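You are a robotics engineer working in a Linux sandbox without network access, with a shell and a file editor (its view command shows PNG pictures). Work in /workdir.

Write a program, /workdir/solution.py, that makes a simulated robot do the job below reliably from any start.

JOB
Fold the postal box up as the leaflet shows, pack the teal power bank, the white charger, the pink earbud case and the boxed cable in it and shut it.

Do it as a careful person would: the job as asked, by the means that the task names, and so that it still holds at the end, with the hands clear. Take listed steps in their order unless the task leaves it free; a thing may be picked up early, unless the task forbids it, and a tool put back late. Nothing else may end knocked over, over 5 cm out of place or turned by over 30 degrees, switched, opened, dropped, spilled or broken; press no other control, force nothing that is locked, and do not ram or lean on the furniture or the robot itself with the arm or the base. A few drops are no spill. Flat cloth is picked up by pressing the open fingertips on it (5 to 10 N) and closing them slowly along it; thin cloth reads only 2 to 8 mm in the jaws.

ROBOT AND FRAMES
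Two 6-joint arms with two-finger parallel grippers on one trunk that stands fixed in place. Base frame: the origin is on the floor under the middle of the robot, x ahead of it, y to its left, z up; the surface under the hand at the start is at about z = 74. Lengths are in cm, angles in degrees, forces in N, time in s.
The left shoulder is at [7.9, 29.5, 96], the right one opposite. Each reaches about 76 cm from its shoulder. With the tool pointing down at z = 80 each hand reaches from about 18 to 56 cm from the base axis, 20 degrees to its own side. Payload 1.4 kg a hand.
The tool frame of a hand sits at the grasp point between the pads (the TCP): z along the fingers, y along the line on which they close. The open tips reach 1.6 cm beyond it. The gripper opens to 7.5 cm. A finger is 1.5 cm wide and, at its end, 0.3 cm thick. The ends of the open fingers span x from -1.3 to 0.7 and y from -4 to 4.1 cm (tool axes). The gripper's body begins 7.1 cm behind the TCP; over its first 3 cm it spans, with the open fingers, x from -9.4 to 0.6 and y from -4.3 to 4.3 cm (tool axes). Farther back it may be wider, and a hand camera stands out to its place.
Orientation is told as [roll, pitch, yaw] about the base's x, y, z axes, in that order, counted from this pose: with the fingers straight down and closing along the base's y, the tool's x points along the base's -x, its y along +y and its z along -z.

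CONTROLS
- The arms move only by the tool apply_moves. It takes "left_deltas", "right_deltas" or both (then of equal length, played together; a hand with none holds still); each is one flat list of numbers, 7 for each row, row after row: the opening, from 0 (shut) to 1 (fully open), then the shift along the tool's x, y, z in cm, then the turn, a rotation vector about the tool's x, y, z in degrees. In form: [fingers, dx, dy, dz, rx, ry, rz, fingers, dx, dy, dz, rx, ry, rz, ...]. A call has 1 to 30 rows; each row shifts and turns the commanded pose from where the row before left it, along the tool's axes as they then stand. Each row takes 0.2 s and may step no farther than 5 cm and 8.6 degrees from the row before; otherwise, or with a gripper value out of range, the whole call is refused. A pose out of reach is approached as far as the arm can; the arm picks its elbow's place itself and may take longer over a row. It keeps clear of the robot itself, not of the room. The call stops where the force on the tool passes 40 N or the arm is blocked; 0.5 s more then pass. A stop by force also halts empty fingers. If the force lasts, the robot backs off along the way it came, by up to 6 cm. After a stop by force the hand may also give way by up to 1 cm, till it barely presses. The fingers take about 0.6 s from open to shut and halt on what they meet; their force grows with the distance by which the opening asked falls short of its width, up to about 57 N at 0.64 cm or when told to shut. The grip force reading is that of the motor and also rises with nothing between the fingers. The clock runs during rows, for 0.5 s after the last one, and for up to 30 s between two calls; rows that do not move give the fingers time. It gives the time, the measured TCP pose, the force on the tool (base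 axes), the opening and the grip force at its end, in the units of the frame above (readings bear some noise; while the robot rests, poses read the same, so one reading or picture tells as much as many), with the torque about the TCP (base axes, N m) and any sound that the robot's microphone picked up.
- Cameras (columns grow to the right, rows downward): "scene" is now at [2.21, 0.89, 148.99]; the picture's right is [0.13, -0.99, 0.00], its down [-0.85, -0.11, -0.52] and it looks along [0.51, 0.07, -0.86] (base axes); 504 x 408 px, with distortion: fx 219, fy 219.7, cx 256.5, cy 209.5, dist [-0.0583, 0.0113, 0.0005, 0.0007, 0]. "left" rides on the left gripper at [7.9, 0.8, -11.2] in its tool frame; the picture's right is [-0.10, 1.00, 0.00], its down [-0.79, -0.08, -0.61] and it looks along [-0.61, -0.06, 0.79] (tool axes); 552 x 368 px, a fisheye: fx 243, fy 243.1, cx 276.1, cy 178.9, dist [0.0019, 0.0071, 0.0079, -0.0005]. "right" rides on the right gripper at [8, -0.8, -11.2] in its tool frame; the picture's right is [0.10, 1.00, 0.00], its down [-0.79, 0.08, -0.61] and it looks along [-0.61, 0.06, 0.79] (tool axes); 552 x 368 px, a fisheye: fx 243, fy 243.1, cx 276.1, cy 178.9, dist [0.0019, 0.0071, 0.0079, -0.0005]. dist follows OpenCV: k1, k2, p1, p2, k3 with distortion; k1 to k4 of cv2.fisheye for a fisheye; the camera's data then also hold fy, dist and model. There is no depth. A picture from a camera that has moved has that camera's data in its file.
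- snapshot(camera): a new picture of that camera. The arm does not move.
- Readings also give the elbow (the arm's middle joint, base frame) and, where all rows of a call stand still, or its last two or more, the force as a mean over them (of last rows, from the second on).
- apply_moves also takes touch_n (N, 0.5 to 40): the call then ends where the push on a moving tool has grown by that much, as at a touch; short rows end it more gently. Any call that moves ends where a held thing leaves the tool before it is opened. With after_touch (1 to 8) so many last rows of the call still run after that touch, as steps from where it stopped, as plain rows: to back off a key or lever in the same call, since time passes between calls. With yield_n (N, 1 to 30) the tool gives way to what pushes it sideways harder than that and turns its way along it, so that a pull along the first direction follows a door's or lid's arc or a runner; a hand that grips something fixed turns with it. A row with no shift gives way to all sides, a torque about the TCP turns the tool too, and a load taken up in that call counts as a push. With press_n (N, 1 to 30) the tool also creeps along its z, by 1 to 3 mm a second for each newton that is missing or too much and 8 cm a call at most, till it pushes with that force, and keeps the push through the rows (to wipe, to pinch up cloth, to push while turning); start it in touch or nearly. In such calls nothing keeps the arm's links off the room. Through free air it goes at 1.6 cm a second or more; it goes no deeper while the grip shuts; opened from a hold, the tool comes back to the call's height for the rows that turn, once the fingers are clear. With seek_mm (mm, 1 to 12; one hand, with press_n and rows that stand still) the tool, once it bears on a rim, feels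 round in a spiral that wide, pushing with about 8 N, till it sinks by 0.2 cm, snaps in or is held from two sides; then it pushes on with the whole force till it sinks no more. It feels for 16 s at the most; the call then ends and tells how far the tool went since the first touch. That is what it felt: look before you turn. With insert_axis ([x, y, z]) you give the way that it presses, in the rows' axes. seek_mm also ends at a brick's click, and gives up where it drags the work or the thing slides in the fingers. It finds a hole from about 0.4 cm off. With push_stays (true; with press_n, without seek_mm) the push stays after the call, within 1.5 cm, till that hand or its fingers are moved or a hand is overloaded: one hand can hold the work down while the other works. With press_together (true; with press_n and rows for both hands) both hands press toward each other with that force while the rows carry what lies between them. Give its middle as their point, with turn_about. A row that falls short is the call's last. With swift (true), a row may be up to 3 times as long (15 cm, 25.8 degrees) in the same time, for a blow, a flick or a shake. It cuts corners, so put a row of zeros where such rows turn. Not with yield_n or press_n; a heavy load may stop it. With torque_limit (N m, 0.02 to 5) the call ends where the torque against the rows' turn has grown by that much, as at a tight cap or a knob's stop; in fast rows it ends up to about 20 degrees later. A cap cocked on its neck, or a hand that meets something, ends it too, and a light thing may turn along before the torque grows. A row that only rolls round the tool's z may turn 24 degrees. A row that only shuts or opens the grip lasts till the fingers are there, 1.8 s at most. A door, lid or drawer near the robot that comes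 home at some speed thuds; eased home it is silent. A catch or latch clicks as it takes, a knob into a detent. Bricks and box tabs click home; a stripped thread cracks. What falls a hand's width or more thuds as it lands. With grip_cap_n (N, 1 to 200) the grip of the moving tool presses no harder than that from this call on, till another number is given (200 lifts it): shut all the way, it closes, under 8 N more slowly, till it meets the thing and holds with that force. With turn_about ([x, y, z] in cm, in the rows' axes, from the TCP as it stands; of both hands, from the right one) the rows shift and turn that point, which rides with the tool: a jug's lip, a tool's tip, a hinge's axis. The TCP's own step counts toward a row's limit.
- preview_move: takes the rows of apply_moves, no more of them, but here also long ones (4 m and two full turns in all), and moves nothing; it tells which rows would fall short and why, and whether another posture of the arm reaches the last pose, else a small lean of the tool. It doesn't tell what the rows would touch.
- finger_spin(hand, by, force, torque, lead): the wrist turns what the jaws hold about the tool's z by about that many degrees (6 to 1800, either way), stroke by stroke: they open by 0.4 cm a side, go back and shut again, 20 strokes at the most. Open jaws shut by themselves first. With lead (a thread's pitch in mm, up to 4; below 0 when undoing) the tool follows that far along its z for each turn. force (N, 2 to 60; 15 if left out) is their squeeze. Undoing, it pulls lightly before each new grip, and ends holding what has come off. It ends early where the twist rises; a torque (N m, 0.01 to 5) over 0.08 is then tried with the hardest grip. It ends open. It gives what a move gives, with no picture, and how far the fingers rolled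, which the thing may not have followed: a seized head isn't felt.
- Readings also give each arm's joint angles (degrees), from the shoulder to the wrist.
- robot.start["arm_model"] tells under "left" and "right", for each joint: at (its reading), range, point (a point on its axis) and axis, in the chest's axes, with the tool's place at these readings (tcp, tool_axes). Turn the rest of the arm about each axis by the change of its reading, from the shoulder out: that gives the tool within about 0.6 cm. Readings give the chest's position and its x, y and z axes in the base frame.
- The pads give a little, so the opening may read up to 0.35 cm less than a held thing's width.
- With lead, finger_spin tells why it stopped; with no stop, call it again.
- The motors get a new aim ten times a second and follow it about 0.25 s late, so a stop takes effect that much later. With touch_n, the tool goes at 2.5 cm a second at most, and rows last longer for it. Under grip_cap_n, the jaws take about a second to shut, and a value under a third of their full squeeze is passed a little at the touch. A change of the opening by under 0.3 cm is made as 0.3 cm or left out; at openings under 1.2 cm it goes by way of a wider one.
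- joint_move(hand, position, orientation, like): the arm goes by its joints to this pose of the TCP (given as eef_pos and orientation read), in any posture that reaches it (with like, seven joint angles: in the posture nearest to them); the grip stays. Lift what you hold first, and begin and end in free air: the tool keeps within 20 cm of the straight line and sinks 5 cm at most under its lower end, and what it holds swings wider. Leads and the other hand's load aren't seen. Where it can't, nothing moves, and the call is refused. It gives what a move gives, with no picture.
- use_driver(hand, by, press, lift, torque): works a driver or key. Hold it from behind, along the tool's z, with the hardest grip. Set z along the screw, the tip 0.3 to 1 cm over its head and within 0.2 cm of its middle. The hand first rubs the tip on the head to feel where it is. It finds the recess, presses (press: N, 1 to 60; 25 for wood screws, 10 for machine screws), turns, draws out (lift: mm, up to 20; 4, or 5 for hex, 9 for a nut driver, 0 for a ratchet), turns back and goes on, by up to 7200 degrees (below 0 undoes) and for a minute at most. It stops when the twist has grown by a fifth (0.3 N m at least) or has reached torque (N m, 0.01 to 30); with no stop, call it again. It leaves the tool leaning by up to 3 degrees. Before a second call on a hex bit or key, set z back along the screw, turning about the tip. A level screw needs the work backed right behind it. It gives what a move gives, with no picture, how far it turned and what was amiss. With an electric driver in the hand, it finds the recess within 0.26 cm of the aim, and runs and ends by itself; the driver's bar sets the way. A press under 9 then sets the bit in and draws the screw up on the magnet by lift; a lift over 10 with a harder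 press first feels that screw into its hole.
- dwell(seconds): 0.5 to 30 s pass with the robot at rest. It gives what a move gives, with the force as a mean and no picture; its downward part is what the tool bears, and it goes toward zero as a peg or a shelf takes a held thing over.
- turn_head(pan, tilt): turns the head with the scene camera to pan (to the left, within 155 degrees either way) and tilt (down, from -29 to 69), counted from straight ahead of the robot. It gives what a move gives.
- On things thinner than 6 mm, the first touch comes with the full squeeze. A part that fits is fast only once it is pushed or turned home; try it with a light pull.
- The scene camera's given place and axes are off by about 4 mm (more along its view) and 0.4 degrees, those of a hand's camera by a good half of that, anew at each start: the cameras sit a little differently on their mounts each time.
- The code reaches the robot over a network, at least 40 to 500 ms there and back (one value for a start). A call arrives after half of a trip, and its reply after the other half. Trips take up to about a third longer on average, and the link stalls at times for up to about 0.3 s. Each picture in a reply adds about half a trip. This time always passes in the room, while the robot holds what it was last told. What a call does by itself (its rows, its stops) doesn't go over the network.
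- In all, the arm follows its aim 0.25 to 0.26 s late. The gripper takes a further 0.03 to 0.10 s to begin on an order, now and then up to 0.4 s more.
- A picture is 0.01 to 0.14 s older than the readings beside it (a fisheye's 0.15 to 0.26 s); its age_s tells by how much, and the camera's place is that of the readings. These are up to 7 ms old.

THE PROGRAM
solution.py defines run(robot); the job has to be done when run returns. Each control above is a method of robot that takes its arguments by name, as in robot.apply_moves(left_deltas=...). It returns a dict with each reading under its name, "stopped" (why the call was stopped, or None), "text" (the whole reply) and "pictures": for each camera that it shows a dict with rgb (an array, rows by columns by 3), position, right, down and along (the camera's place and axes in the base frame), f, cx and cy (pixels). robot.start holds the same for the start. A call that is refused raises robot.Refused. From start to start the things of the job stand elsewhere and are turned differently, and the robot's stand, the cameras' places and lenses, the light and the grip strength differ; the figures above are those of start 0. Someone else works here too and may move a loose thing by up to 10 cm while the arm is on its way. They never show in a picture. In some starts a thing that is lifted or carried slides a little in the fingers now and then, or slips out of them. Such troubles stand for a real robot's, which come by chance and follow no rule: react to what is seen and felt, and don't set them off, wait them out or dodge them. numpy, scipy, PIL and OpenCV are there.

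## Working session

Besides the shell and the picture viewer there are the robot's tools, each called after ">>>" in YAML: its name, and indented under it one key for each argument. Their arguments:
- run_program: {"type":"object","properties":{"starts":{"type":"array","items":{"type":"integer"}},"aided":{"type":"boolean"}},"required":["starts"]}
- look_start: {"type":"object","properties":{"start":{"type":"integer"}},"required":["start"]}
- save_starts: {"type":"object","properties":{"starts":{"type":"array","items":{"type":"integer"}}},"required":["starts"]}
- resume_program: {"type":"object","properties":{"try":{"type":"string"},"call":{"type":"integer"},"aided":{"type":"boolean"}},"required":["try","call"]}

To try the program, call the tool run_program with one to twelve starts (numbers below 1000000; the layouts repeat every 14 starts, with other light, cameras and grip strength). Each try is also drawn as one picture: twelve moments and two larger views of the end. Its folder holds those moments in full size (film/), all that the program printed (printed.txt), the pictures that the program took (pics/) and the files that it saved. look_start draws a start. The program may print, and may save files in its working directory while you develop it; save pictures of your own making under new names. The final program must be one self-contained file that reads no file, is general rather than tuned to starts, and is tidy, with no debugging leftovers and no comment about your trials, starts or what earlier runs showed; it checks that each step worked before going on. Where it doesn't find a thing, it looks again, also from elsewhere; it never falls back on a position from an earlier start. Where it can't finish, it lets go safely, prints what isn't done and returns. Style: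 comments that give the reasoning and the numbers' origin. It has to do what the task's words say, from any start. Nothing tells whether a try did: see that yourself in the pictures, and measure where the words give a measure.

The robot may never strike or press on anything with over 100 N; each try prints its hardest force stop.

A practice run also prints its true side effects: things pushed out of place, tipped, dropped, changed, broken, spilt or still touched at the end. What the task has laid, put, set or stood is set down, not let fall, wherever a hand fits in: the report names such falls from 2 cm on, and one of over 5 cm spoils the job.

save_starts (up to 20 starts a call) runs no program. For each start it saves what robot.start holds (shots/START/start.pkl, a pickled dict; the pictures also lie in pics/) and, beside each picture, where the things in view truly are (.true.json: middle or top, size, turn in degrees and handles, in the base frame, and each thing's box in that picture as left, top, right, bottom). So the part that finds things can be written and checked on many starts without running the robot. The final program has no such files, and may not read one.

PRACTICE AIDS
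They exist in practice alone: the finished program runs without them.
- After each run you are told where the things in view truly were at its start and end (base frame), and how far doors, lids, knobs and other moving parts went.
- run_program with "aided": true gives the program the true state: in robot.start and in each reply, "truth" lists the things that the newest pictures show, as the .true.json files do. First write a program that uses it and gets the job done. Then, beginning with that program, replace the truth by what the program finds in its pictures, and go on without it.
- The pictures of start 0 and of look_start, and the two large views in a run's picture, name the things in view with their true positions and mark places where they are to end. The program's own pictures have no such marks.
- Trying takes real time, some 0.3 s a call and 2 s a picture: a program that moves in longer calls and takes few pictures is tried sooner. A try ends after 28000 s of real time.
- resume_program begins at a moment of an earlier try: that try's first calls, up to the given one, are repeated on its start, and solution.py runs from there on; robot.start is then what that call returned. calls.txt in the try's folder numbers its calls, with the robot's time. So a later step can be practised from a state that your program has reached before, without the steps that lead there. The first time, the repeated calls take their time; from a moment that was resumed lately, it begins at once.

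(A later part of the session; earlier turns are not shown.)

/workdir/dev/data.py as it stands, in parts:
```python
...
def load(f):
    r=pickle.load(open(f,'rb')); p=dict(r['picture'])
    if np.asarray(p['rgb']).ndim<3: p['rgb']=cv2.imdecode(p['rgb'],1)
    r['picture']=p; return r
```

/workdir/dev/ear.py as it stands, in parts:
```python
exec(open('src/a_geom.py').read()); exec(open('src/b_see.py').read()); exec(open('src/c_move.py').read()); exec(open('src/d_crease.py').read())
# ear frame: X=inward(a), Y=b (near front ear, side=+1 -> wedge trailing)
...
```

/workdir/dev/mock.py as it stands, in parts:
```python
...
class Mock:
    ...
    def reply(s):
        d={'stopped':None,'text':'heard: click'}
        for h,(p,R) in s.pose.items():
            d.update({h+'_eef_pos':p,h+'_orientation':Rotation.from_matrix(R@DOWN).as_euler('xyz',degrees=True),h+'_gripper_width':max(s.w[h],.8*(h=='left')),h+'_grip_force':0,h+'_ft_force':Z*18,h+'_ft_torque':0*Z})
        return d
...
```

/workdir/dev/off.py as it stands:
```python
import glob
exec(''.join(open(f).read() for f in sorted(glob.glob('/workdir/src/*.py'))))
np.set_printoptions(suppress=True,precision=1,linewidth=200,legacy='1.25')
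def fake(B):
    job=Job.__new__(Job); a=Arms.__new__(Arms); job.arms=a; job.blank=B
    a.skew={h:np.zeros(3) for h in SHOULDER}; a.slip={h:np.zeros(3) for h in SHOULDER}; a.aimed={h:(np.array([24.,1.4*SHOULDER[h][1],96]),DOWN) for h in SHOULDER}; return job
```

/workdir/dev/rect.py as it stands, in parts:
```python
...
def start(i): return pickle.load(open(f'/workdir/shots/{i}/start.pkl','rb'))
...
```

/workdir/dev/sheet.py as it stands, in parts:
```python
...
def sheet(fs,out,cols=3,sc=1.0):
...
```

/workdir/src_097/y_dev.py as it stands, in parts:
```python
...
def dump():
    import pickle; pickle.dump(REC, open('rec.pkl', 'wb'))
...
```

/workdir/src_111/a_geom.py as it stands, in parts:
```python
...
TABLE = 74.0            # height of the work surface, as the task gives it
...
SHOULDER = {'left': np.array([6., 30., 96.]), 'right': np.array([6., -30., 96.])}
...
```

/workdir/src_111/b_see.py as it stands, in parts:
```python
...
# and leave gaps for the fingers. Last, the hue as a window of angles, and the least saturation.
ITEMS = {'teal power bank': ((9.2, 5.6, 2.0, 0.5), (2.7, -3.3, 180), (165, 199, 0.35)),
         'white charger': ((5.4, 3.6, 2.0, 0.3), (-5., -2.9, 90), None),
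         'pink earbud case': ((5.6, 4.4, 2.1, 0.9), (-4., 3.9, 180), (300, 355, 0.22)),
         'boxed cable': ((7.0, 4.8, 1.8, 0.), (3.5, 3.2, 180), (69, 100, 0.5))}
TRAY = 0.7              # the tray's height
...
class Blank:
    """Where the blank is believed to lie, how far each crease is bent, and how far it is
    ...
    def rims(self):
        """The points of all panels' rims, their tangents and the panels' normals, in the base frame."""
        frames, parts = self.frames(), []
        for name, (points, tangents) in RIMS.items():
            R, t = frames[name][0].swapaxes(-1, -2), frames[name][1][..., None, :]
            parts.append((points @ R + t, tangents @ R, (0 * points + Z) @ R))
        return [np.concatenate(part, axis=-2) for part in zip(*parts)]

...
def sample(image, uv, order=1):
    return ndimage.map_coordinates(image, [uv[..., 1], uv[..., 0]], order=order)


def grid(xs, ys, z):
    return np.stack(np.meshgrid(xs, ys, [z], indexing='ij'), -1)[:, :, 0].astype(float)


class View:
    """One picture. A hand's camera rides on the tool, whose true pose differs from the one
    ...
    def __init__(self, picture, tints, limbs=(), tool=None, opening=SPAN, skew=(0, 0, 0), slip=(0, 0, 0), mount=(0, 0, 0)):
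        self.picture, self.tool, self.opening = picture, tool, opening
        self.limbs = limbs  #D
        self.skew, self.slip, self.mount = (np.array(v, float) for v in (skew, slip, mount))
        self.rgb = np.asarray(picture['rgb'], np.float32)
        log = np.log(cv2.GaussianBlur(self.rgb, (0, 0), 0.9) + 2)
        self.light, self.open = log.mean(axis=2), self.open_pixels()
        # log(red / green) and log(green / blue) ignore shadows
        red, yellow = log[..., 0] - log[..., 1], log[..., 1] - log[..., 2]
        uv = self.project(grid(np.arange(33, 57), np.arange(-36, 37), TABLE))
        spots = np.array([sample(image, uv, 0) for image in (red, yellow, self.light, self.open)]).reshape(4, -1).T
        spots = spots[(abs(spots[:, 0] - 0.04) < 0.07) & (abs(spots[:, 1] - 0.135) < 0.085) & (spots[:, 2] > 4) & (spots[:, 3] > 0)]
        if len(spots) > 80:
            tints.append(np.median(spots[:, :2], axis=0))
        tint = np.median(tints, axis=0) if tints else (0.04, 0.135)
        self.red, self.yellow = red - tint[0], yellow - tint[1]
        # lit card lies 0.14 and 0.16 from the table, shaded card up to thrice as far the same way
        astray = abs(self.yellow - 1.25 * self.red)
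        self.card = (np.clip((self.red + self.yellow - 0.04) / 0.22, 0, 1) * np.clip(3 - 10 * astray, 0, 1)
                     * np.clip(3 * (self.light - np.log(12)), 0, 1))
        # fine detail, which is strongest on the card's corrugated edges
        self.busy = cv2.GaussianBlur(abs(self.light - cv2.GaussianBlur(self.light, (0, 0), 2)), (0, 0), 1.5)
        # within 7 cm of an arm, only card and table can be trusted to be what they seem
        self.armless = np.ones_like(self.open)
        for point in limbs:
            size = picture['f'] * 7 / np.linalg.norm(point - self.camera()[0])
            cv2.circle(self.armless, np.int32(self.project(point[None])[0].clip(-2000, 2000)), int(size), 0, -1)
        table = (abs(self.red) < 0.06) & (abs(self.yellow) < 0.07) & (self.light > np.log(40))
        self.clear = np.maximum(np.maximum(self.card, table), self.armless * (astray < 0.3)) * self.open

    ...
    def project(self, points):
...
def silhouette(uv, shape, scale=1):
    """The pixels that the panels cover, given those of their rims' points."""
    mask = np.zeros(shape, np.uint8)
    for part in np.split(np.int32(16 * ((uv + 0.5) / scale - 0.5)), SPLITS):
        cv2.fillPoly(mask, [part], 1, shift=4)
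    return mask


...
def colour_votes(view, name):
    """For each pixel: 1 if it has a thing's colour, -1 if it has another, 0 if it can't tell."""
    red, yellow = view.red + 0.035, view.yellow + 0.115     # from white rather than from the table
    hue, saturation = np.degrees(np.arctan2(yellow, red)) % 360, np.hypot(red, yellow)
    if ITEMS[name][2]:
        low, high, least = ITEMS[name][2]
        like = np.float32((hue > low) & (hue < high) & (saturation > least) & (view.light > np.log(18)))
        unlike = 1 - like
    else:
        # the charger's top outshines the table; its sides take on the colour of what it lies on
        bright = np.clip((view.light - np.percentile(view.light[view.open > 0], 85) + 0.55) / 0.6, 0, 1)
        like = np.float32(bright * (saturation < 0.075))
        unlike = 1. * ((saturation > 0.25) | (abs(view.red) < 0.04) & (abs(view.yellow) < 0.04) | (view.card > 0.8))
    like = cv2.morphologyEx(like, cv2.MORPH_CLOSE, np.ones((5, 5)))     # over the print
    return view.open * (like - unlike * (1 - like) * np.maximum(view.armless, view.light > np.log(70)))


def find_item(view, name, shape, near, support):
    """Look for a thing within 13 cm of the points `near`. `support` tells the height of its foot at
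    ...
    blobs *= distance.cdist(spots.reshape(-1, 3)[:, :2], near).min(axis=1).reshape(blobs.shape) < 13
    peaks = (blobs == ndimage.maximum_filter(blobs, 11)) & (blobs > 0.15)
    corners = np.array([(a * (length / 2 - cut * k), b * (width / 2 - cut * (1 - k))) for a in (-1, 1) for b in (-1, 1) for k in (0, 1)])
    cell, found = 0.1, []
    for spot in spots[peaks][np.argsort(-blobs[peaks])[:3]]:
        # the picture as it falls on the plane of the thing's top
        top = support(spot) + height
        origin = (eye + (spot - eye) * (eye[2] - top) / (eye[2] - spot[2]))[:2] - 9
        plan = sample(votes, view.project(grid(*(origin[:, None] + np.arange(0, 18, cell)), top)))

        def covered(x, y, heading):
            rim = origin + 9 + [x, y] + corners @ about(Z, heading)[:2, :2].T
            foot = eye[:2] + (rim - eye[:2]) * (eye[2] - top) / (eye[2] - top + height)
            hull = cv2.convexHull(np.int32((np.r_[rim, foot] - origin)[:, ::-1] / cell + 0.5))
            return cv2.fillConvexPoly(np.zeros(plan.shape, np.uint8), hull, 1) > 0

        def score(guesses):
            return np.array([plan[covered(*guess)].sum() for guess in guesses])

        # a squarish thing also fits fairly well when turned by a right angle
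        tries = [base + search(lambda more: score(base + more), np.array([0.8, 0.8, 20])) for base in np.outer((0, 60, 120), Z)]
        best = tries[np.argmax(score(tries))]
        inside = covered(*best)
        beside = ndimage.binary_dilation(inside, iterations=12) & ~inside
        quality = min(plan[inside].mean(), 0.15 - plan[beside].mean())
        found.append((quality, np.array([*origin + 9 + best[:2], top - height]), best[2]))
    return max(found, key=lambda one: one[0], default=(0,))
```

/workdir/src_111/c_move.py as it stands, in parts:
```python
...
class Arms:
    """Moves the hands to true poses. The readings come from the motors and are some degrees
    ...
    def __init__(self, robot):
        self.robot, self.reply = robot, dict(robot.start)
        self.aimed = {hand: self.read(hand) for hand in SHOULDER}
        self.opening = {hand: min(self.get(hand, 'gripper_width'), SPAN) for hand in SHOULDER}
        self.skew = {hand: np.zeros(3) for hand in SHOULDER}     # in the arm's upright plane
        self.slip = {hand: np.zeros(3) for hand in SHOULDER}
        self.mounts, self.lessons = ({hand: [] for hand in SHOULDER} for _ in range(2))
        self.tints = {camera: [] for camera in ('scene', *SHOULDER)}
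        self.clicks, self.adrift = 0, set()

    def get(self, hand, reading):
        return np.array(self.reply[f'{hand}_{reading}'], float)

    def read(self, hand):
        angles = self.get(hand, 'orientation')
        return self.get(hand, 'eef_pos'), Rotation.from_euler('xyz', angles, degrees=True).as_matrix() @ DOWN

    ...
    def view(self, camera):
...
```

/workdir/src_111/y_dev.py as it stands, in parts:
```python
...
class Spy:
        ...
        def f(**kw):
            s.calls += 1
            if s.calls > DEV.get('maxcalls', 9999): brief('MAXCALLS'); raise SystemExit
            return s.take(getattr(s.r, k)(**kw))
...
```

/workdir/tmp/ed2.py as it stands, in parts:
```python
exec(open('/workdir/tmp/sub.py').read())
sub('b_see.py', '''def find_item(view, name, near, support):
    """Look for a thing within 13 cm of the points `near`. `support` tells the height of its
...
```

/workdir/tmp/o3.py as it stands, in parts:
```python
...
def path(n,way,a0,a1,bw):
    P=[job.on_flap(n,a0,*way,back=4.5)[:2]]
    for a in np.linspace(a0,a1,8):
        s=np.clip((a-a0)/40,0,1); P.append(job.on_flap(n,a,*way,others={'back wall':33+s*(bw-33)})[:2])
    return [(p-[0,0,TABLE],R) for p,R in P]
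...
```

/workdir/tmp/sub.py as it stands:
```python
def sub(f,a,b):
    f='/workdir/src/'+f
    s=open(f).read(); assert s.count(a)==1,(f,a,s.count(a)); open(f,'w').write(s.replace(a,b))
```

```bash
cd /workdir; cat dev/mock.py; ls runs | tail -15; du -sh runs; df -h . | tail -1
```

```text
"""Runs the job against an ideal robot, with looks that give the nominal outcome; reports tight poses."""
import sys,inspect,os
exec(open('/workdir/dev/off.py').read()); os.chdir('/workdir/tmp')
DEV.update(loud=False,draw=False); EDGE=float(sys.argv[1]); TRAYY=float(sys.argv[2]) if len(sys.argv)>2 else 20
class Mock:
    class Refused(Exception): pass
    def __init__(s):
        s.pose={'left':(np.array([33.,21,95]),DOWN),'right':(np.array([32.,-8,95]),DOWN)}; s.w={'left':7.5,'right':7.5}; s.start=s.reply(); s.time=0; s.stop=.8
    def reply(s):
        d={'stopped':None,'text':'heard: click'}
        for h,(p,R) in s.pose.items():
            d.update({h+'_eef_pos':p,h+'_orientation':Rotation.from_matrix(R@DOWN).as_euler('xyz',degrees=True),h+'_gripper_width':max(s.w[h],.8*(h=='left')),h+'_grip_force':0,h+'_ft_force':Z*18,h+'_ft_torque':0*Z})
        return d
    def apply_moves(s,**k):
        n=len(k.get('left_deltas') or k['right_deltas'])//7; s.time+=.2*n+.8
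        for i in range(n):
            for h in s.pose:
                if h+'_deltas' in k:
                    r=np.array(k[h+'_deltas'][7*i:7*i+7]); p,R=s.pose[h]; s.pose[h]=(p+R@r[1:4],R@turn(r[4:])); s.w[h]=r[0]*7.5
            for h,o in (('left','right'),('right','left')):
                if h+'_deltas' in k:
                    e,g=ease(h,*s.pose[h]),4*gap(balls(h,*s.pose[h]),balls(o,*s.pose[o]))
                    key=(STAGE[0],h,'<'.join(f'{f.function}' + f':{f.lineno}'*(j==0) for j,f in enumerate([f for f in inspect.stack(0)[3:8] if f.function not in ('move','travel','settle','shift','f')][:2])))
                    if min(e,g)<float(os.environ.get("M",3)): TIGHT[key]=min(TIGHT.get(key,(9,)),(round(min(e,g)),'ease' if e<g else 'gap'))
        return s.reply()
    def __getattr__(s,k): return lambda **kw:s.reply()
TIGHT={}; STAGE=['']
def stage(job,name):
    if name!='bring': STAGE[0]=name
def lidstate(*a): pass
def finale(job): print('calls',job.robot.calls,'time',round(job.robot.r.time))
def look(self,hand,doubt=None,states=({},)):
    at=self.held or self.blank; self.blank=Blank(at.x,at.y,at.yaw,self.blank.bent,at.tilt)
    self.blank.bent.update(states[0])
    if 'wing' in ''.join(doubt or {}) and 20 in doubt.values(): self.blank.bent[list(doubt)[0]]=84
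    if (doubt or {}).get('tuck')==25: self.blank.bent.update(tuck=88,lid=90,**{'back wall':90})
def survey(self):
    self.park('left','right'); self.blank=Blank(max(44,EDGE+14),-13,5); self.edge=EDGE
    c=np.array([[33,TRAYY-7],[65,TRAYY-7],[65,TRAYY+7],[33,TRAYY+7]]); self.tray=np.linspace(c,np.roll(c,-1,axis=0),30,axis=1).reshape(-1,2); self.hover('far side',8)
def stroke(self,name): self.blank.bent[name]=79.
WHERE={n:[np.array([x,TRAYY,74.7]),90] for n,x in zip(ITEMS,(60,53,46,38))}
def find(self,view,name,near):
    self.shapes[name]=ITEMS[name][0]; return WHERE[name] if distance.cdist([WHERE[name][0][:2]],near).min()<13 else None
Job.find=find
def itemnote(*a): pass
Job.look,Job.survey,Job.stroke=look,survey,stroke; Arms.view=lambda s,c:None; Job.has=lambda s,n:True
_st,_dn=Job.stow,Job.draw_nearer
def stow(s,n): _st(s,n); u,v,f=ITEMS[n][1]; WHERE[n]=[s.blank.world([u,v,CARD]),f+s.blank.yaw]
def dn(s,n,p): _dn(s,n,p); WHERE[n][0]=WHERE[n][0]-8*X
Job.stow,Job.draw_nearer=stow,dn
OPTIONS=dict(loud=False,maxsetbacks=0)
if os.environ.get('SHUT'):
    x,y,yaw,b,l=map(float,os.environ['SHUT'].split(','))
    def survey(self):
        self.park('left','right'); self.blank=Blank(x,y,yaw); self.blank.bent.update({**LOCKED,'back wall':b,'lid':l,'tuck':52,'near wing':87,'far wing':87,'near back ear':88,'far back ear':88}); self.edge=EDGE
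    Job.survey=survey; Job.set_down=lambda s:None; OPTIONS['first']='shut'
try: run(Mock())
finally:
    for k,v in TIGHT.items(): print(*k,v)
110_start36
110_start39
110_start40
111_start42
111_start43
111_start44
111_start45
111_start46
111_start47
111_start48
111_start49
111_start50
111_start51
111_start52
111_start53
5.5G	runs
/dev/vda        252G  7.0G   75G   9% /
```

```bash
cd /workdir; cat dev/off.py dev/data.py; cat > tmp/u1.py <<'E'
exec(open('/workdir/dev/off.py').read())
import pickle,sys
def raw(f):
    d=pickle.load(open(f,'rb')); pic={**d['picture'],'rgb':cv2.imdecode(d['picture']['rgb'],1)}
    t=[]; v=View(pic,t,d['limbs'],d['tool'],d['opening'],d['start'][4:7],d['start'][7:10],d['mount'])
    log=np.log(cv2.GaussianBlur(v.rgb,(0,0),.9)+2); red,yel=log[...,0]-log[...,1],log[...,1]-log[...,2]
    b=d['blank']; B=Blank(b['x'],b['y'],b['yaw'],b['bent'],b['tilt'])
    v.skew,v.slip=d['skew'],d['slip']
    m=silhouette(v.project(B.rims()[0]),red.shape)>0
    card=ndimage.binary_erosion(m,iterations=8)&(v.open>0)
    uv=v.project(grid(np.arange(33,57),np.arange(-36,37),TABLE)); ok=(sample(v.open,uv,0)>0)&(sample(np.float32(ndimage.binary_dilation(m,iterations=8)),uv,0)==0)
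    return d['cam'],np.round(t,3),'table',np.round([np.median(sample(i,uv,0)[ok]) for i in (red,yel,v.light)],3),'card',np.round([np.median(i[card]) for i in (red,yel,v.light)],3),round(d['share'],2)
for d in sorted(glob.glob('runs/11[01]_*')):
    for k in (1,2):
        print(d[-7:],*raw(f'{d}/v00{k}.pkl'))
E
python tmp/u1.py
```

```text
import glob
exec(''.join(open(f).read() for f in sorted(glob.glob('/workdir/src/*.py'))))
np.set_printoptions(suppress=True,precision=1,linewidth=200,legacy='1.25')
def fake(B):
    job=Job.__new__(Job); a=Arms.__new__(Arms); job.arms=a; job.blank=B
    a.skew={h:np.zeros(3) for h in SHOULDER}; a.slip={h:np.zeros(3) for h in SHOULDER}; a.aimed={h:(np.array([24.,1.4*SHOULDER[h][1],96]),DOWN) for h in SHOULDER}; return job
import pickle,glob,cv2,numpy as np
def load(f):
    r=pickle.load(open(f,'rb')); p=dict(r['picture'])
    if np.asarray(p['rgb']).ndim<3: p['rgb']=cv2.imdecode(p['rgb'],1)
    r['picture']=p; return r
start28 scene [[0.1 0.2]] table [0.1 0.1 5. ] card [0.2 0.3 4.7] 0.92
start28 right [] table [nan nan nan] card [0.2 0.3 4.8] 0.93
start31 scene [[0.1 0.2]] table [0.1 0.2 5.1] card [0.2 0.4 4.7] 0.91
start31 right [] table [0.  0.2 5. ] card [0.2 0.4 4.8] 0.89
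start34 scene [[0.  0.1]] table [0.  0.1 5.3] card [0.2 0.2 4.9] 0.84
start34 right [] table [0.  0.1 5.2] card [0.2 0.2 4.8] 0.76
start36 scene [[0.  0.1]] table [0.  0.1 5.2] card [0.2 0.3 4.8] 0.8
start36 right [[0.1 0.1]] table [0.1 0.1 5.1] card [0.2 0.3 4.7] 0.92
start39 scene [[0.1 0.2]] table [0.1 0.1 5.1] card [0.2 0.3 4.7] 0.9
start39 right [[0.1 0.2]] table [0.1 0.2 5. ] card [0.2 0.4 4.7] 0.93
start40 scene [[0.1 0.1]] table [0.1 0.1 5.1] card [0.2 0.3 4.7] 0.9
start40 right [] table [0.1 0.2 4.8] card [0.2 0.3 4.6] 0.93
start42 scene [[0.1 0.1]] table [0.1 0.1 5. ] card [0.2 0.3 4.8] 0.91
start42 right [] table [0.1 0.2 5.1] card [0.2 0.3 4.9] 0.91
start43 scene [[0.  0.1]] table [-0.   0.   4.8] card [0.1 0.2 4.6] 0.79
start43 right [[0.1 0.2]] table [-0.   0.1  5.2] card [0.1 0.2 4.8] 0.0
start44 scene [[0.  0.1]] table [0.  0.1 5.2] card [0.2 0.3 5. ] 0.88
start44 right [[0.  0.2]] table [0.  0.2 5.4] card [0.2 0.3 5. ] 0.9
start45 scene [[0.1 0.2]] table [0.1 0.2 5.3] card [0.2 0.3 4.9] 0.9
start45 right [] table [0.1 0.2 5.2] card [0.2 0.3 5. ] 0.88
start46 scene [[0.  0.1]] table [0. 0. 5.] card [0.2 0.3 4.7] 0.89
start46 right [] table [nan nan nan] card [0.2 0.3 4.6] 0.93
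start47 scene [[0.  0.1]] table [0.  0.1 5.1] card [0.2 0.3 4.8] 0.91
start47 right [[0.  0.1]] table [0.  0.1 5.1] card [0.2 0.3 4.7] 0.92
start48 scene [[0.1 0.2]] table [0.1 0.2 5.1] card [0.2 0.3 4.7] 0.85
start48 right [] table [0.1 0.2 4.9] card [0.2 0.3 4.7] 0.88
start49 scene [[0.  0.1]] table [0.  0.1 5. ] card [0.2 0.3 4.7] 0.89
start49 right [] table [0.1 0.2 4.7] card [0.2 0.3 4.7] 0.88
start50 scene [[0.  0.1]] table [0.  0.1 5. ] card [0.2 0.3 4.6] 0.81
start50 right [[0.  0.2]] table [0.  0.2 4.9] card [0.2 0.3 4.5] 0.95
start51 scene [[0.1 0.2]] table [0.1 0.2 5.1] card [0.2 0.3 4.9] 0.9
start51 right [] table [nan nan nan] card [0.1 0.3 4.8] 0.92
start52 scene [[0.  0.2]] table [-0.   0.   5.2] card [0.2 0.3 5. ] 0.88
start52 right [[0.1 0.2]] table [0.1 0.2 5.1] card [0.2 0.3 4.8] 0.91
start53 scene [[0.1 0.1]] table [0.1 0.1 5.2] card [0.2 0.3 4.8] 0.92
start53 right [[0.1 0.1]] table [0.1 0.1 5.3] card [0.2 0.3 5. ] 0.94
numpy/_core/fromnumeric.py:3860: RuntimeWarning: Mean of empty slice.
  return _methods._mean(a, axis=axis, dtype=dtype,
numpy/_core/_methods.py:144: RuntimeWarning: invalid value encountered in divide
  ret = ret.dtype.type(ret / rcount)
```

```bash
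cd /workdir; sed -i 's/^def raw/np.set_printoptions(precision=3)\ndef raw/' tmp/u1.py; python tmp/u1.py 2>/dev/null | awk '{print}' | grep -v "nan nan" | cut -c1-110 | tail -22; ls shots | wc -l; ls shots | tr '\n' ' '; python - <<'E'
import sys; sys.path.insert(0,'dev'); from sheet import sheet
import cv2,glob
ims=[cv2.imread(f'shots/{s}/pics/'+[f for f in sorted(__import__('os').listdir(f'shots/{s}/pics')) if f.endswith(c+'.png')][0]) for s in (1,6,8) for c in ('left','right')]
sheet(ims,'tmp/o.png',2,0.7)
E
```

```text
start42 scene [[0.063 0.131]] table [0.06  0.071 5.02 ] card [0.203 0.3   4.76 ] 0.91
start42 right [] table [0.08  0.162 5.149] card [0.208 0.316 4.861] 0.91
start43 scene [[0.001 0.094]] table [-0.008  0.012  4.84 ] card [0.14  0.241 4.568] 0.79
start43 right [[0.097 0.209]] table [-0.034  0.062  5.15 ] card [0.103 0.218 4.762] 0.0
start44 scene [[0.043 0.143]] table [0.029 0.082 5.219] card [0.168 0.302 4.987] 0.88
start44 right [[0.044 0.161]] table [0.043 0.16  5.44 ] card [0.178 0.329 5.049] 0.9
start45 scene [[0.074 0.159]] table [0.067 0.154 5.302] card [0.204 0.331 4.948] 0.9
start45 right [] table [0.073 0.158 5.223] card [0.196 0.309 4.992] 0.88
start46 scene [[0.044 0.101]] table [0.038 0.031 4.963] card [0.191 0.261 4.685] 0.89
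start47 scene [[0.046 0.133]] table [0.043 0.115 5.148] card [0.182 0.3   4.817] 0.91
start47 right [[0.032 0.131]] table [0.031 0.131 5.125] card [0.168 0.298 4.727] 0.92
start48 scene [[0.069 0.17 ]] table [0.067 0.167 5.104] card [0.217 0.342 4.677] 0.85
start48 right [] table [0.072 0.156 4.887] card [0.217 0.3   4.72 ] 0.88
start49 scene [[0.044 0.119]] table [0.036 0.1   5.036] card [0.19  0.28  4.708] 0.89
start49 right [] table [0.105 0.199 4.681] card [0.226 0.324 4.734] 0.88
start50 scene [[0.032 0.135]] table [0.031 0.131 5.046] card [0.179 0.3   4.634] 0.81
start50 right [[0.014 0.161]] table [0.015 0.161 4.901] card [0.16  0.313 4.52 ] 0.95
start51 scene [[0.074 0.172]] table [0.068 0.151 5.139] card [0.206 0.345 4.86 ] 0.9
start52 scene [[0.046 0.165]] table [-0.     0.008  5.222] card [0.188 0.313 5.02 ] 0.88
start52 right [[0.065 0.165]] table [0.064 0.166 5.089] card [0.201 0.318 4.847] 0.91
start53 scene [[0.062 0.124]] table [0.059 0.117 5.22 ] card [0.194 0.29  4.84 ] 0.92
start53 right [[0.071 0.121]] table [0.071 0.12  5.35 ] card [0.199 0.276 5.022] 0.94
14
0 1 10 11 12 13 2 3 4 5 6 7 8 9 
```

View /workdir/tmp/o.png

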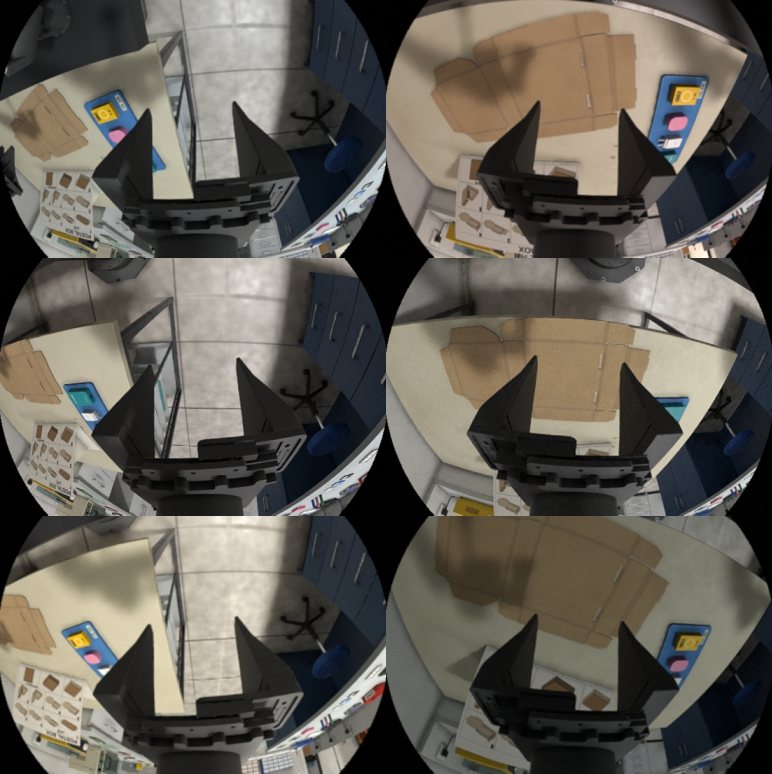

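```bash
cd /workdir; cp -r src src_111b; cat > tmp/ed1.py <<'E'
exec(open('/workdir/tmp/sub.py').read())
sub('b_see.py','''        spots = spots[(abs(spots[:, 0] - 0.04) < 0.07) & (abs(spots[:, 1] - 0.135) < 0.085) & (spots[:, 2] > 4) & (spots[:, 3] > 0)]
        if len(spots) > 80:
            tints.append(np.median(spots[:, :2], axis=0))
        tint = np.median(tints, axis=0) if tints else (0.04, 0.135)
        self.red, self.yellow = red - tint[0], yellow - tint[1]
        # lit card lies 0.14 and 0.16 from the table, shaded card up to thrice as far the same way
''','''        spots = spots[(spots[:, 2] > 4) & (spots[:, 3] > 0), :2]
        # Under any colour cast lit card lies 0.14 and 0.16 from the table, and shaded card up to
        # thrice as far the same way. So the table is the common colour that has such a partner.
        pale = spots[spots.sum(axis=1) < 0.33]
        alike, partners = distance.cdist(pale, pale) < 0.04, distance.cdist(pale + [0.14, 0.16], spots) < 0.05
        support = np.minimum(alike.sum(axis=1), 3 * partners.sum(axis=1))
        if support.max(initial=0) > 70:
            tints.append(np.median(pale[alike[support.argmax()]], axis=0))
        tint = np.median(tints, axis=0) if tints else (0.04, 0.135)
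        self.red, self.yellow = red - tint[0], yellow - tint[1]
''')
sub('c_move.py','''        self.clicks, self.adrift = 0, set()
''','''        self.clicks, self.adrift = 0, set()
        for hand in SHOULDER:       # from high up the hands' cameras see both table and card
            if hand in self.reply.get('pictures', {}):  #D
                View(self.reply['pictures'][hand], self.tints[hand], tool=self.read(hand))  #U
''')
E
python tmp/ed1.py; cat > tmp/u2.py <<'E'
exec(open('/workdir/dev/off.py').read())
import pickle,sys,os,json
np.set_printoptions(precision=2)
old={}; exec(open('/workdir/src_111b/a_geom.py').read()+open('/workdir/src_111b/b_see.py').read(),old)
for s in range(14):
    st=pickle.load(open(f'shots/{s}/start.pkl','rb'))
    class R: start=st
    a=Arms(R); t=[]; View(st['pictures']['scene'],t); print(s,a.tints['left'],a.tints['right'],t)
for d in sorted(glob.glob('runs/111_*')):
    T={c:([],[]) for c in ('scene','left','right')}; n={c:0 for c in T}
    for f in sorted(glob.glob(d+'/v*.pkl'))[::3]:
        r=pickle.load(open(f,'rb')); pic={**r['picture'],'rgb':cv2.imdecode(r['picture']['rgb'],1)}; n[r['cam']]+=1
        for V,t in zip((View,old['View']),T[r['cam']]): V(pic,t,(),r['tool'],r['opening'],r['skew'],r['slip'],r['mount'])
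    print(d[-2:],*[f"{c[0]} {len(a)}/{len(b)}/{n[c]} {np.median(a,0)} {np.median(b,0)} dev{np.abs(a-np.median(a,0)).max():.2f}|" for c,(a,b) in T.items() if a and b])
E
python tmp/u2.py 2>&1
```

```text
0 [array([0.04, 0.17], dtype=float32)] [array([0.03, 0.14], dtype=float32)] [array([0.03, 0.15], dtype=float32)]
1 [array([0.02, 0.13], dtype=float32)] [array([0.09, 0.13], dtype=float32)] [array([0.03, 0.11], dtype=float32)]
2 [array([0.05, 0.11], dtype=float32)] [array([0.05, 0.11], dtype=float32)] [array([0.06, 0.11], dtype=float32)]
3 [array([0.05, 0.12], dtype=float32)] [array([0.07, 0.13], dtype=float32)] [array([0.04, 0.14], dtype=float32)]
4 [array([0.09, 0.2 ], dtype=float32)] [array([0.04, 0.13], dtype=float32)] [array([0.04, 0.15], dtype=float32)]
5 [array([0.02, 0.14], dtype=float32)] [array([0.03, 0.13], dtype=float32)] [array([0.02, 0.15], dtype=float32)]
6 [array([0.04, 0.13], dtype=float32)] [array([0.03, 0.12], dtype=float32)] [array([0.05, 0.12], dtype=float32)]
7 [array([0.03, 0.15], dtype=float32)] [array([0.03, 0.12], dtype=float32)] [array([0.02, 0.11], dtype=float32)]
8 [array([0.05, 0.17], dtype=float32)] [array([0.  , 0.12], dtype=float32)] [array([0.05, 0.15], dtype=float32)]
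9 [array([0.03, 0.07], dtype=float32)] [array([0.02, 0.07], dtype=float32)] [array([0.01, 0.07], dtype=float32)]
10 [array([0.06, 0.15], dtype=float32)] [array([0.05, 0.16], dtype=float32)] [array([0.07, 0.16], dtype=float32)]
11 [array([0.05, 0.15], dtype=float32)] [array([0.07, 0.15], dtype=float32)] [array([0.06, 0.13], dtype=float32)]
12 [array([0.06, 0.13], dtype=float32)] [array([0.04, 0.11], dtype=float32)] [array([0.05, 0.12], dtype=float32)]
13 [array([0.04, 0.14], dtype=float32)] [array([0.03, 0.1 ], dtype=float32)] [array([0.04, 0.11], dtype=float32)]
42 s 3/3/3 [0.07 0.14] [0.06 0.14] dev0.00| l 19/19/19 [0.08 0.14] [0.08 0.14] dev0.01| r 9/7/14 [0.08 0.16] [0.08 0.16] dev0.02|
43 s 1/1/1 [0.   0.09] [0.   0.09] dev0.00| r 1/1/1 [-0.03  0.06] [0.1  0.21] dev0.00|
44 s 3/3/3 [0.05 0.15] [0.05 0.15] dev0.01| l 6/6/6 [0.03 0.13] [0.03 0.13] dev0.01| r 15/15/17 [0.04 0.16] [0.04 0.16] dev0.02|
45 s 1/1/1 [0.08 0.16] [0.07 0.16] dev0.00| l 3/3/3 [0.02 0.12] [0.02 0.12] dev0.01| r 11/11/13 [0.06 0.15] [0.06 0.15] dev0.02|
46 s 1/1/1 [0.04 0.1 ] [0.04 0.1 ] dev0.00| l 3/3/3 [0.04 0.08] [0.04 0.08] dev0.01| r 5/4/16 [0.06 0.1 ] [0.06 0.1 ] dev0.02|
47 s 1/1/1 [0.05 0.13] [0.05 0.13] dev0.00| l 8/8/8 [0.01 0.11] [0.01 0.11] dev0.02| r 14/15/22 [0.03 0.14] [0.03 0.14] dev0.02|
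48 s 1/1/1 [0.07 0.17] [0.07 0.17] dev0.00| l 3/3/3 [0.05 0.12] [0.05 0.12] dev0.01| r 5/4/15 [0.08 0.13] [0.07 0.13] dev0.02|
49 s 1/1/1 [0.04 0.12] [0.04 0.12] dev0.00| l 14/15/15 [0.07 0.15] [0.06 0.15] dev0.03| r 13/10/17 [0.09 0.17] [0.09 0.17] dev0.03|
50 s 1/1/1 [0.03 0.13] [0.03 0.13] dev0.00| l 19/19/19 [0.05 0.15] [0.05 0.15] dev0.04| r 17/17/19 [0.02 0.16] [0.02 0.16] dev0.03|
51 s 1/1/1 [0.07 0.17] [0.07 0.17] dev0.00| l 3/3/3 [0.05 0.16] [0.05 0.15] dev0.01| r 9/10/14 [0.01 0.15] [0.01 0.14] dev0.02|
52 s 1/1/1 [0.05 0.17] [0.05 0.16] dev0.00| l 3/3/3 [0.04 0.16] [0.04 0.16] dev0.01| r 6/6/13 [0.07 0.16] [0.07 0.16] dev0.02|
53 s 1/1/1 [0.06 0.12] [0.06 0.12] dev0.00| l 8/8/8 [0.04 0.1 ] [0.04 0.1 ] dev0.02| r 10/7/16 [0.06 0.11] [0.06 0.1 ] dev0.06|
```

```bash
cd /workdir; cat > tmp/u3.py <<'E'
exec(open('/workdir/dev/off.py').read())
import pickle,sys,os,hashlib
out=[]
for d in sorted(glob.glob('runs/1[01]*')):
    fs=sorted(glob.glob(d+'/i*.pkl'))
    if not fs: continue
    T={'left':[],'scene':[]}
    for f in sorted(glob.glob(d+'/v*.pkl')):
        r=pickle.load(open(f,'rb'))
        if r['cam'] in T and len(T[r['cam']])<5:
            View({**r['picture'],'rgb':cv2.imdecode(r['picture']['rgb'],1)},T[r['cam']],(),r['tool'],r['opening'],r['skew'],r['slip'],r['mount'])
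    last=[]
    for f in fs:
        r=pickle.load(open(f,'rb'))
        key=None if r['tool'] is None else tuple(np.round(r['tool'][0]/1.))+tuple(str(np.round(t['centre'])) for n,t in r['truth'].items() if n in ITEMS)
        if key in last: continue
        last.append(key)
        r['tints']=T['scene' if r['tool'] is None else 'left']; r['f']=f; r['truth']={n:t for n,t in r['truth'].items() if n in ITEMS or n=='postal box'}
        out.append(r)
pickle.dump(out,open('tmp/items.pkl','wb')); print(len(out), sorted({r['f'][5:16] for r in out}))
E
python tmp/u3.py
cat > tmp/u4.py <<'E'
exec(open('/workdir/dev/off.py').read())
import pickle,sys,os
if os.environ.get('VAR'): exec(open(os.environ['VAR']).read())
from multiprocessing import Pool
D=pickle.load(open('tmp/items.pkl','rb'))
def one(r):
    v=View({**r['picture'],'rgb':cv2.imdecode(r['picture']['rgb'],1)},list(r['tints']),r['limbs'],r['tool'],r['opening'],r['skew'],r['slip'],r['mount'])
    now=max(t['call'] for t in r['truth'].values()); res=[]
    for n in ITEMS:
        t=r['truth'].get(n)
        if not t or t['call']<now or t['tilt']>10: continue
        c=np.array(t['centre']); shape=ITEMS[n][0]
        if r['tool'] is not None and (np.linalg.norm(c[:2]-r['tool'][0][:2])>9 or c[2]>77): continue
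        q=find_item(v,n,shape,[c[:2]],lambda p:c[2]-shape[2]/2)
        res.append((r['f'][5:-4],r['tool'] is not None,n,q[0],np.linalg.norm((q[1]-c)[:2]) if q[0] else 9,abs((q[2]-t['yaw'])%180-90) if q[0] else 90))
    return res
with Pool(2) as p: R=sum(p.map(one,D),[])
for n in ITEMS:
    for hand in (True,False):
        q=np.array([r[3:] for r in R if r[2]==n and r[1]==hand])
        if len(q): print(n,hand,len(q),'q',np.percentile(q[:,0],[0,10,50]).round(2).tolist(),'err',np.percentile(q[:,1],[50,90]).round(2).tolist(),'yaw',np.percentile(q[:,2],[50,90]).round(1).tolist())
for r in R:
    if r[1] and (r[3]<0.55 or r[5]>12): print(r[0],r[2][:5],f'{r[3]:.2f} {r[4]:.1f} {r[5]:.0f}',end='; ')
E
time python tmp/u4.py
```

```text
279 ['100_start9/', '102_start11', '102_start4/', '102_start7/', '110_start28', '110_start31', '110_start34', '110_start39', '111_start42', '111_start44', '111_start47', '111_start49', '111_start50', '111_start53']
teal power bank True 84 q [0.0, 0.73, 0.85] err [0.64, 1.31] yaw [0.7, 2.8]
teal power bank False 2 q [0.84, 0.84, 0.85] err [0.93, 1.06] yaw [1.6, 2.8]
white charger True 123 q [0.24, 0.5, 0.67] err [1.11, 1.75] yaw [1.6, 3.8]
white charger False 1 q [0.45, 0.45, 0.45] err [0.24, 0.24] yaw [3.4, 3.4]
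pink earbud case True 125 q [0.2, 0.74, 0.81] err [0.69, 1.2] yaw [1.7, 6.4]
pink earbud case False 2 q [0.51, 0.52, 0.58] err [1.01, 1.03] yaw [11.5, 19.6]
boxed cable True 73 q [0.32, 0.74, 0.87] err [0.75, 1.1] yaw [0.8, 2.6]
boxed cable False 2 q [0.37, 0.39, 0.45] err [0.68, 0.79] yaw [10.3, 11.9]
100_start9/i005 pink  0.43 1.0 10; 100_start9/i006 pink  0.20 1.0 10; 100_start9/i011 white 0.53 2.8 5; 102_start11/i108 white 0.55 0.6 2; 102_start11/i113 white 0.49 0.2 3; 102_start11/i124 white 0.49 0.4 0; 102_start11/i129 white 0.52 0.3 4; 110_start28/i060 pink  0.74 0.4 13; 110_start28/i065 white 0.41 0.6 4; 110_start28/i070 white 0.51 0.2 0; 110_start34/i118 boxed 0.32 0.8 1; 110_start39/i075 white 0.54 0.6 2; 110_start39/i086 white 0.54 0.5 0; 110_start39/i091 white 0.54 0.4 1; 111_start42/i058 pink  0.74 0.4 12; 111_start42/i063 white 0.40 0.5 6; 111_start42/i068 white 0.38 0.1 0; 111_start42/i084 white 0.40 0.1 0; 111_start42/i100 white 0.38 0.0 0; 111_start44/i055 teal  0.00 9.0 90; 111_start44/i057 teal  0.12 1.9 36; 111_start44/i059 white 0.28 1.4 2; 111_start44/i060 white 0.37 1.5 3; 111_start44/i065 pink  0.33 0.8 12; 111_start44/i070 pink  0.54 0.8 5; 111_start44/i075 boxed 0.52 1.4 5; 111_start44/i079 boxed 0.54 1.3 6; 111_start47/i080 white 0.45 1.8 2; 111_start50/i076 teal  0.54 1.7 1; 111_start50/i076 white 0.40 1.5 6; 111_start50/i209 teal  0.18 2.2 10; 111_start50/i237 teal  0.14 2.5 3; 111_start53/i069 white 0.50 0.8 3; 111_start53/i087 white 0.24 0.6 1; 
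real	0m35.307s
user	1m6.859s
sys	0m0.893s
```

```bash
cd /workdir; cat > tmp/u5.py <<'E'
exec(open('/workdir/dev/off.py').read())
import pickle,sys,os
sys.path.insert(0,'dev'); from sheet import sheet
if os.environ.get('VAR'): exec(open(os.environ['VAR']).read())
D={r['f'][5:-4]:r for r in pickle.load(open('tmp/items.pkl','rb'))}; ims=[]
for a in sys.argv[1:]:
    k,n=a.split(':'); r=D[k]; n=[m for m in ITEMS if m.startswith(n)][0]
    v=View({**r['picture'],'rgb':cv2.imdecode(r['picture']['rgb'],1)},list(r['tints']),r['limbs'],r['tool'],r['opening'],r['skew'],r['slip'],r['mount'])
    u=v.project(np.array([r['truth'][n]['centre']]))[0]; crop=lambda im:cv2.getRectSubPix(np.float32(im),(200,160),tuple(map(float,u)))
    red, yellow = v.red + 0.035, v.yellow + 0.115
    x,y=map(int,u); print(a,[(round(float(np.degrees(np.arctan2(yellow[y+j,x+i],red[y+j,x+i]))%360)),round(float(np.hypot(red,yellow)[y+j,x+i]),2),round(float(np.exp(v.light[y+j,x+i])))) for i,j in ((0,0),(-12,-12),(12,-12),(-12,10),(12,10))],'p85',round(float(np.exp(np.percentile(v.light[v.open > 0], 85)))))
    ims+=[np.uint8(crop(v.rgb[...,::-1].copy())),np.uint8(np.dstack([crop(127+127*colour_votes(v,n))]*3))]
sheet(ims,'tmp/o.png',6,1.)
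E
python tmp/u5.py 111_start50/i209:t 111_start50/i076:w 111_start42/i068:w 111_start44/i055:t 111_start44/i059:w 111_start53/i087:w 110_start34/i118:b 110_start28/i065:w 111_start47/i080:w 102_start11/i113:w 111_start44/i065:p 100_start9/i006:p
```

```text
111_start50/i209:t [(181, 0.41, 93), (181, 0.37, 102), (181, 0.51, 69), (184, 0.55, 112), (182, 0.48, 82)] p85 166
111_start50/i076:w [(89, 0.01, 186), (313, 0.0, 163), (64, 0.01, 192), (102, 0.02, 185), (76, 0.04, 143)] p85 165
111_start42/i068:w [(71, 0.03, 107), (67, 0.02, 111), (56, 0.03, 100), (68, 0.02, 157), (58, 0.02, 125)] p85 183
111_start44/i055:t [(187, 0.3, 176), (187, 0.31, 175), (188, 0.3, 180), (186, 0.37, 166), (188, 0.32, 174)] p85 203
111_start44/i059:w [(74, 0.02, 185), (79, 0.02, 157), (74, 0.02, 186), (227, 0.13, 170), (222, 0.0, 240)] p85 218
111_start53/i087:w [(29, 0.08, 26), (45, 0.1, 24), (36, 0.05, 24), (37, 0.12, 27), (60, 0.08, 27)] p85 177
110_start34/i118:b [(25, 0.03, 45), (36, 0.05, 28), (66, 0.02, 44), (81, 1.14, 153), (81, 1.14, 153)] p85 191
110_start28/i065:w [(117, 0.03, 133), (74, 0.01, 99), (49, 0.01, 94), (98, 0.01, 151), (124, 0.01, 214)] p85 180
111_start47/i080:w [(71, 0.02, 79), (228, 0.25, 53), (234, 0.01, 63), (225, 0.23, 113), (29, 0.01, 155)] p85 190
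102_start11/i113:w [(118, 0.01, 161), (53, 0.01, 206), (90, 0.01, 194), (99, 0.01, 196), (89, 0.02, 182)] p85 168
111_start44/i065:p [(340, 0.32, 168), (341, 0.37, 124), (345, 0.21, 166), (339, 0.39, 161), (333, 0.21, 204)] p85 189
100_start9/i006:p [(345, 0.14, 205), (325, 0.52, 57), (329, 0.54, 49), (344, 0.19, 215), (343, 0.19, 211)] p85 197
```

View /workdir/tmp/o.png

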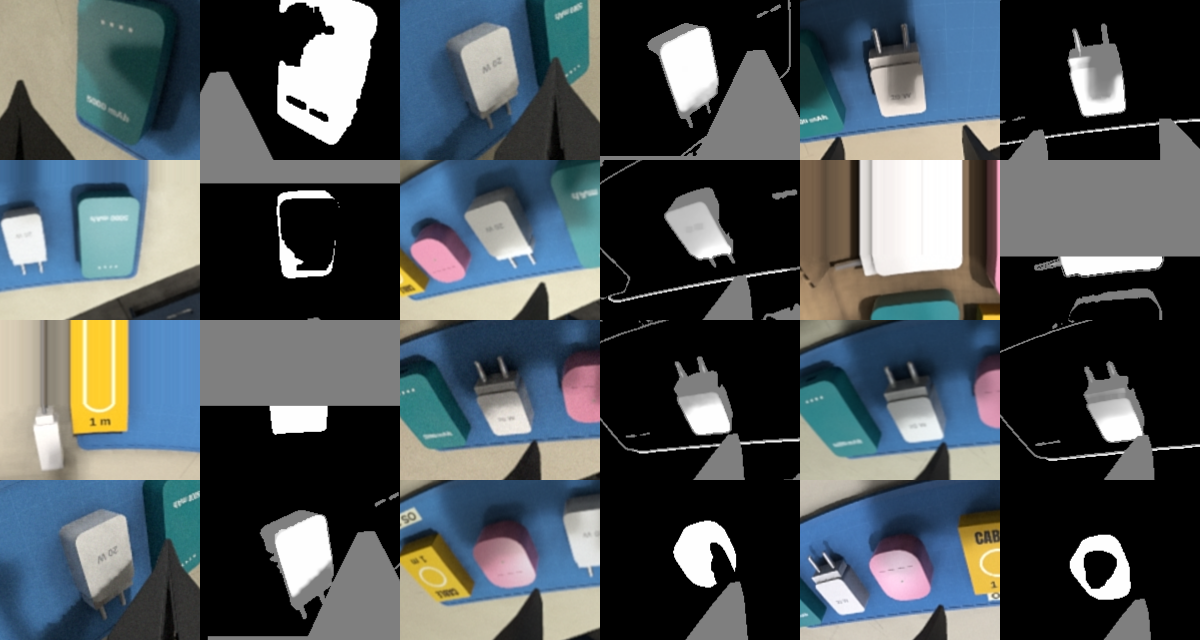

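```bash
cd /workdir; cat > tmp/ed2.py <<'E'
exec(open('/workdir/tmp/sub.py').read())
sub('b_see.py','(165, 199, 0.35)','(165, 199, 0.17)')
sub('b_see.py','(300, 355, 0.22)','(300, 357, 0.11)')
sub('b_see.py','(69, 100, 0.5)','(69, 100, 0.42)')
sub('b_see.py','''        bright = np.clip((view.light - np.percentile(view.light[view.open > 0], 85) + 0.55) / 0.6, 0, 1)
''','''        bright = np.interp(view.light - np.percentile(view.light[view.open > 0], 85), [-1.1, -0.6, 0], [0, 0.55, 1])
''')
sub('b_see.py','''        plan = sample(votes, view.project(grid(*(origin[:, None] + np.arange(0, 18, cell)), top)))
''','''        uv = view.project(grid(*(origin[:, None] + np.arange(0, 18, cell)), top))
        plan, shown = sample(votes, uv), sample(view.open, uv)
''')
sub('b_see.py','''        quality = min(plan[inside].mean(), 0.15 - plan[beside].mean())
''','''        quality = min(plan[inside].mean() / max(shown[inside].mean(), 0.85), 0.15 - plan[beside].mean() / max(shown[beside].mean(), 0.7))
''')
E
python tmp/ed2.py; time python tmp/u4.py
cat > tmp/u6.py <<'E'
# false positives: look for each thing where it is not
exec(open('/workdir/dev/off.py').read())
import pickle,sys,os
from multiprocessing import Pool
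D=pickle.load(open('tmp/items.pkl','rb'))
def one(r):
    v=View({**r['picture'],'rgb':cv2.imdecode(r['picture']['rgb'],1)},list(r['tints']),r['limbs'],r['tool'],r['opening'],r['skew'],r['slip'],r['mount'])
    res=[]
    for n in ITEMS:
        t=r['truth'].get(n)
        if not t or r['tool'] is None: continue
        c=np.array(t['centre']); shape=ITEMS[n][0]
        near=[p for p in [r['tool'][0][:2]+d for d in ([0,0],[-8,0],[0,8],[0,-8],[8,0])] if np.linalg.norm(p-c[:2])>16]
        if not near: continue
        q=find_item(v,n,shape,near,lambda p:74.4)
        if q[0]>0.2 and np.linalg.norm((q[1]-c)[:2])>3: res.append((r['f'][5:-4],n[:5],round(float(q[0]),2),q[1][:2].round().tolist(),c[:2].round().tolist()))
    return res
with Pool(2) as p: R=sum(p.map(one,D[::2]),[])
print(len(R)); print(*sorted(R,key=lambda r:-r[2])[:25],sep='\n')
E
time python tmp/u6.py
```

```text
teal power bank True 84 q [0.3, 0.84, 0.88] err [0.63, 1.08] yaw [0.8, 2.2]
teal power bank False 2 q [0.87, 0.87, 0.87] err [0.94, 1.06] yaw [2.1, 2.9]
white charger True 123 q [0.29, 0.6, 0.69] err [1.12, 1.74] yaw [1.3, 3.6]
white charger False 1 q [0.45, 0.45, 0.45] err [0.24, 0.24] yaw [3.4, 3.4]
pink earbud case True 125 q [0.64, 0.75, 0.81] err [0.68, 1.2] yaw [1.7, 6.4]
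pink earbud case False 2 q [0.51, 0.52, 0.58] err [1.01, 1.03] yaw [11.5, 19.6]
boxed cable True 73 q [0.39, 0.78, 0.89] err [0.74, 1.1] yaw [0.8, 2.5]
boxed cable False 2 q [0.47, 0.49, 0.54] err [0.77, 0.85] yaw [5.9, 6.6]
100_start9/i011 white 0.55 2.8 6; 110_start28/i060 pink  0.74 0.4 13; 110_start28/i065 white 0.53 0.6 4; 110_start34/i118 boxed 0.39 0.8 1; 111_start42/i058 pink  0.74 0.4 12; 111_start42/i063 white 0.49 0.5 6; 111_start44/i057 teal  0.30 0.7 1; 111_start44/i059 white 0.43 1.4 3; 111_start44/i060 white 0.48 1.5 4; 111_start44/i075 boxed 0.53 1.4 6; 111_start44/i079 boxed 0.55 1.3 6; 111_start50/i076 white 0.45 1.5 7; 111_start50/i209 teal  0.52 2.2 5; 111_start50/i237 teal  0.47 2.3 6; 111_start53/i087 white 0.29 0.5 1; 12
('111_start44/i083', 'white', 0.54, [32.0, 37.0], [35.0, -11.0])
('102_start4/i058', 'white', 0.51, [26.0, 1.0], [53.0, 17.0])
('110_start34/i079', 'white', 0.5, [27.0, -1.0], [50.0, 15.0])
('110_start34/i091', 'white', 0.47, [27.0, -1.0], [48.0, 10.0])
('111_start44/i063', 'white', 0.44, [57.0, -3.0], [47.0, 24.0])
('110_start34/i068', 'white', 0.42, [28.0, 11.0], [61.0, 16.0])
('102_start4/i072', 'white', 0.4, [26.0, 8.0], [34.0, -10.0])
('110_start34/i123', 'white', 0.38, [27.0, 0.0], [46.0, 10.0])
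('110_start34/i074', 'white', 0.36, [27.0, -0.0], [61.0, 16.0])
('110_start34/i100', 'white', 0.36, [27.0, -0.0], [48.0, 10.0])
('110_start34/i088', 'white', 0.28, [84.0, 3.0], [48.0, 10.0])
('102_start7/i086', 'white', 0.23, [20.0, 8.0], [34.0, -8.0])
real	0m35.343s
user	1m8.048s
sys	0m0.898s

real	0m11.936s
user	0m22.251s
sys	0m0.556s
```

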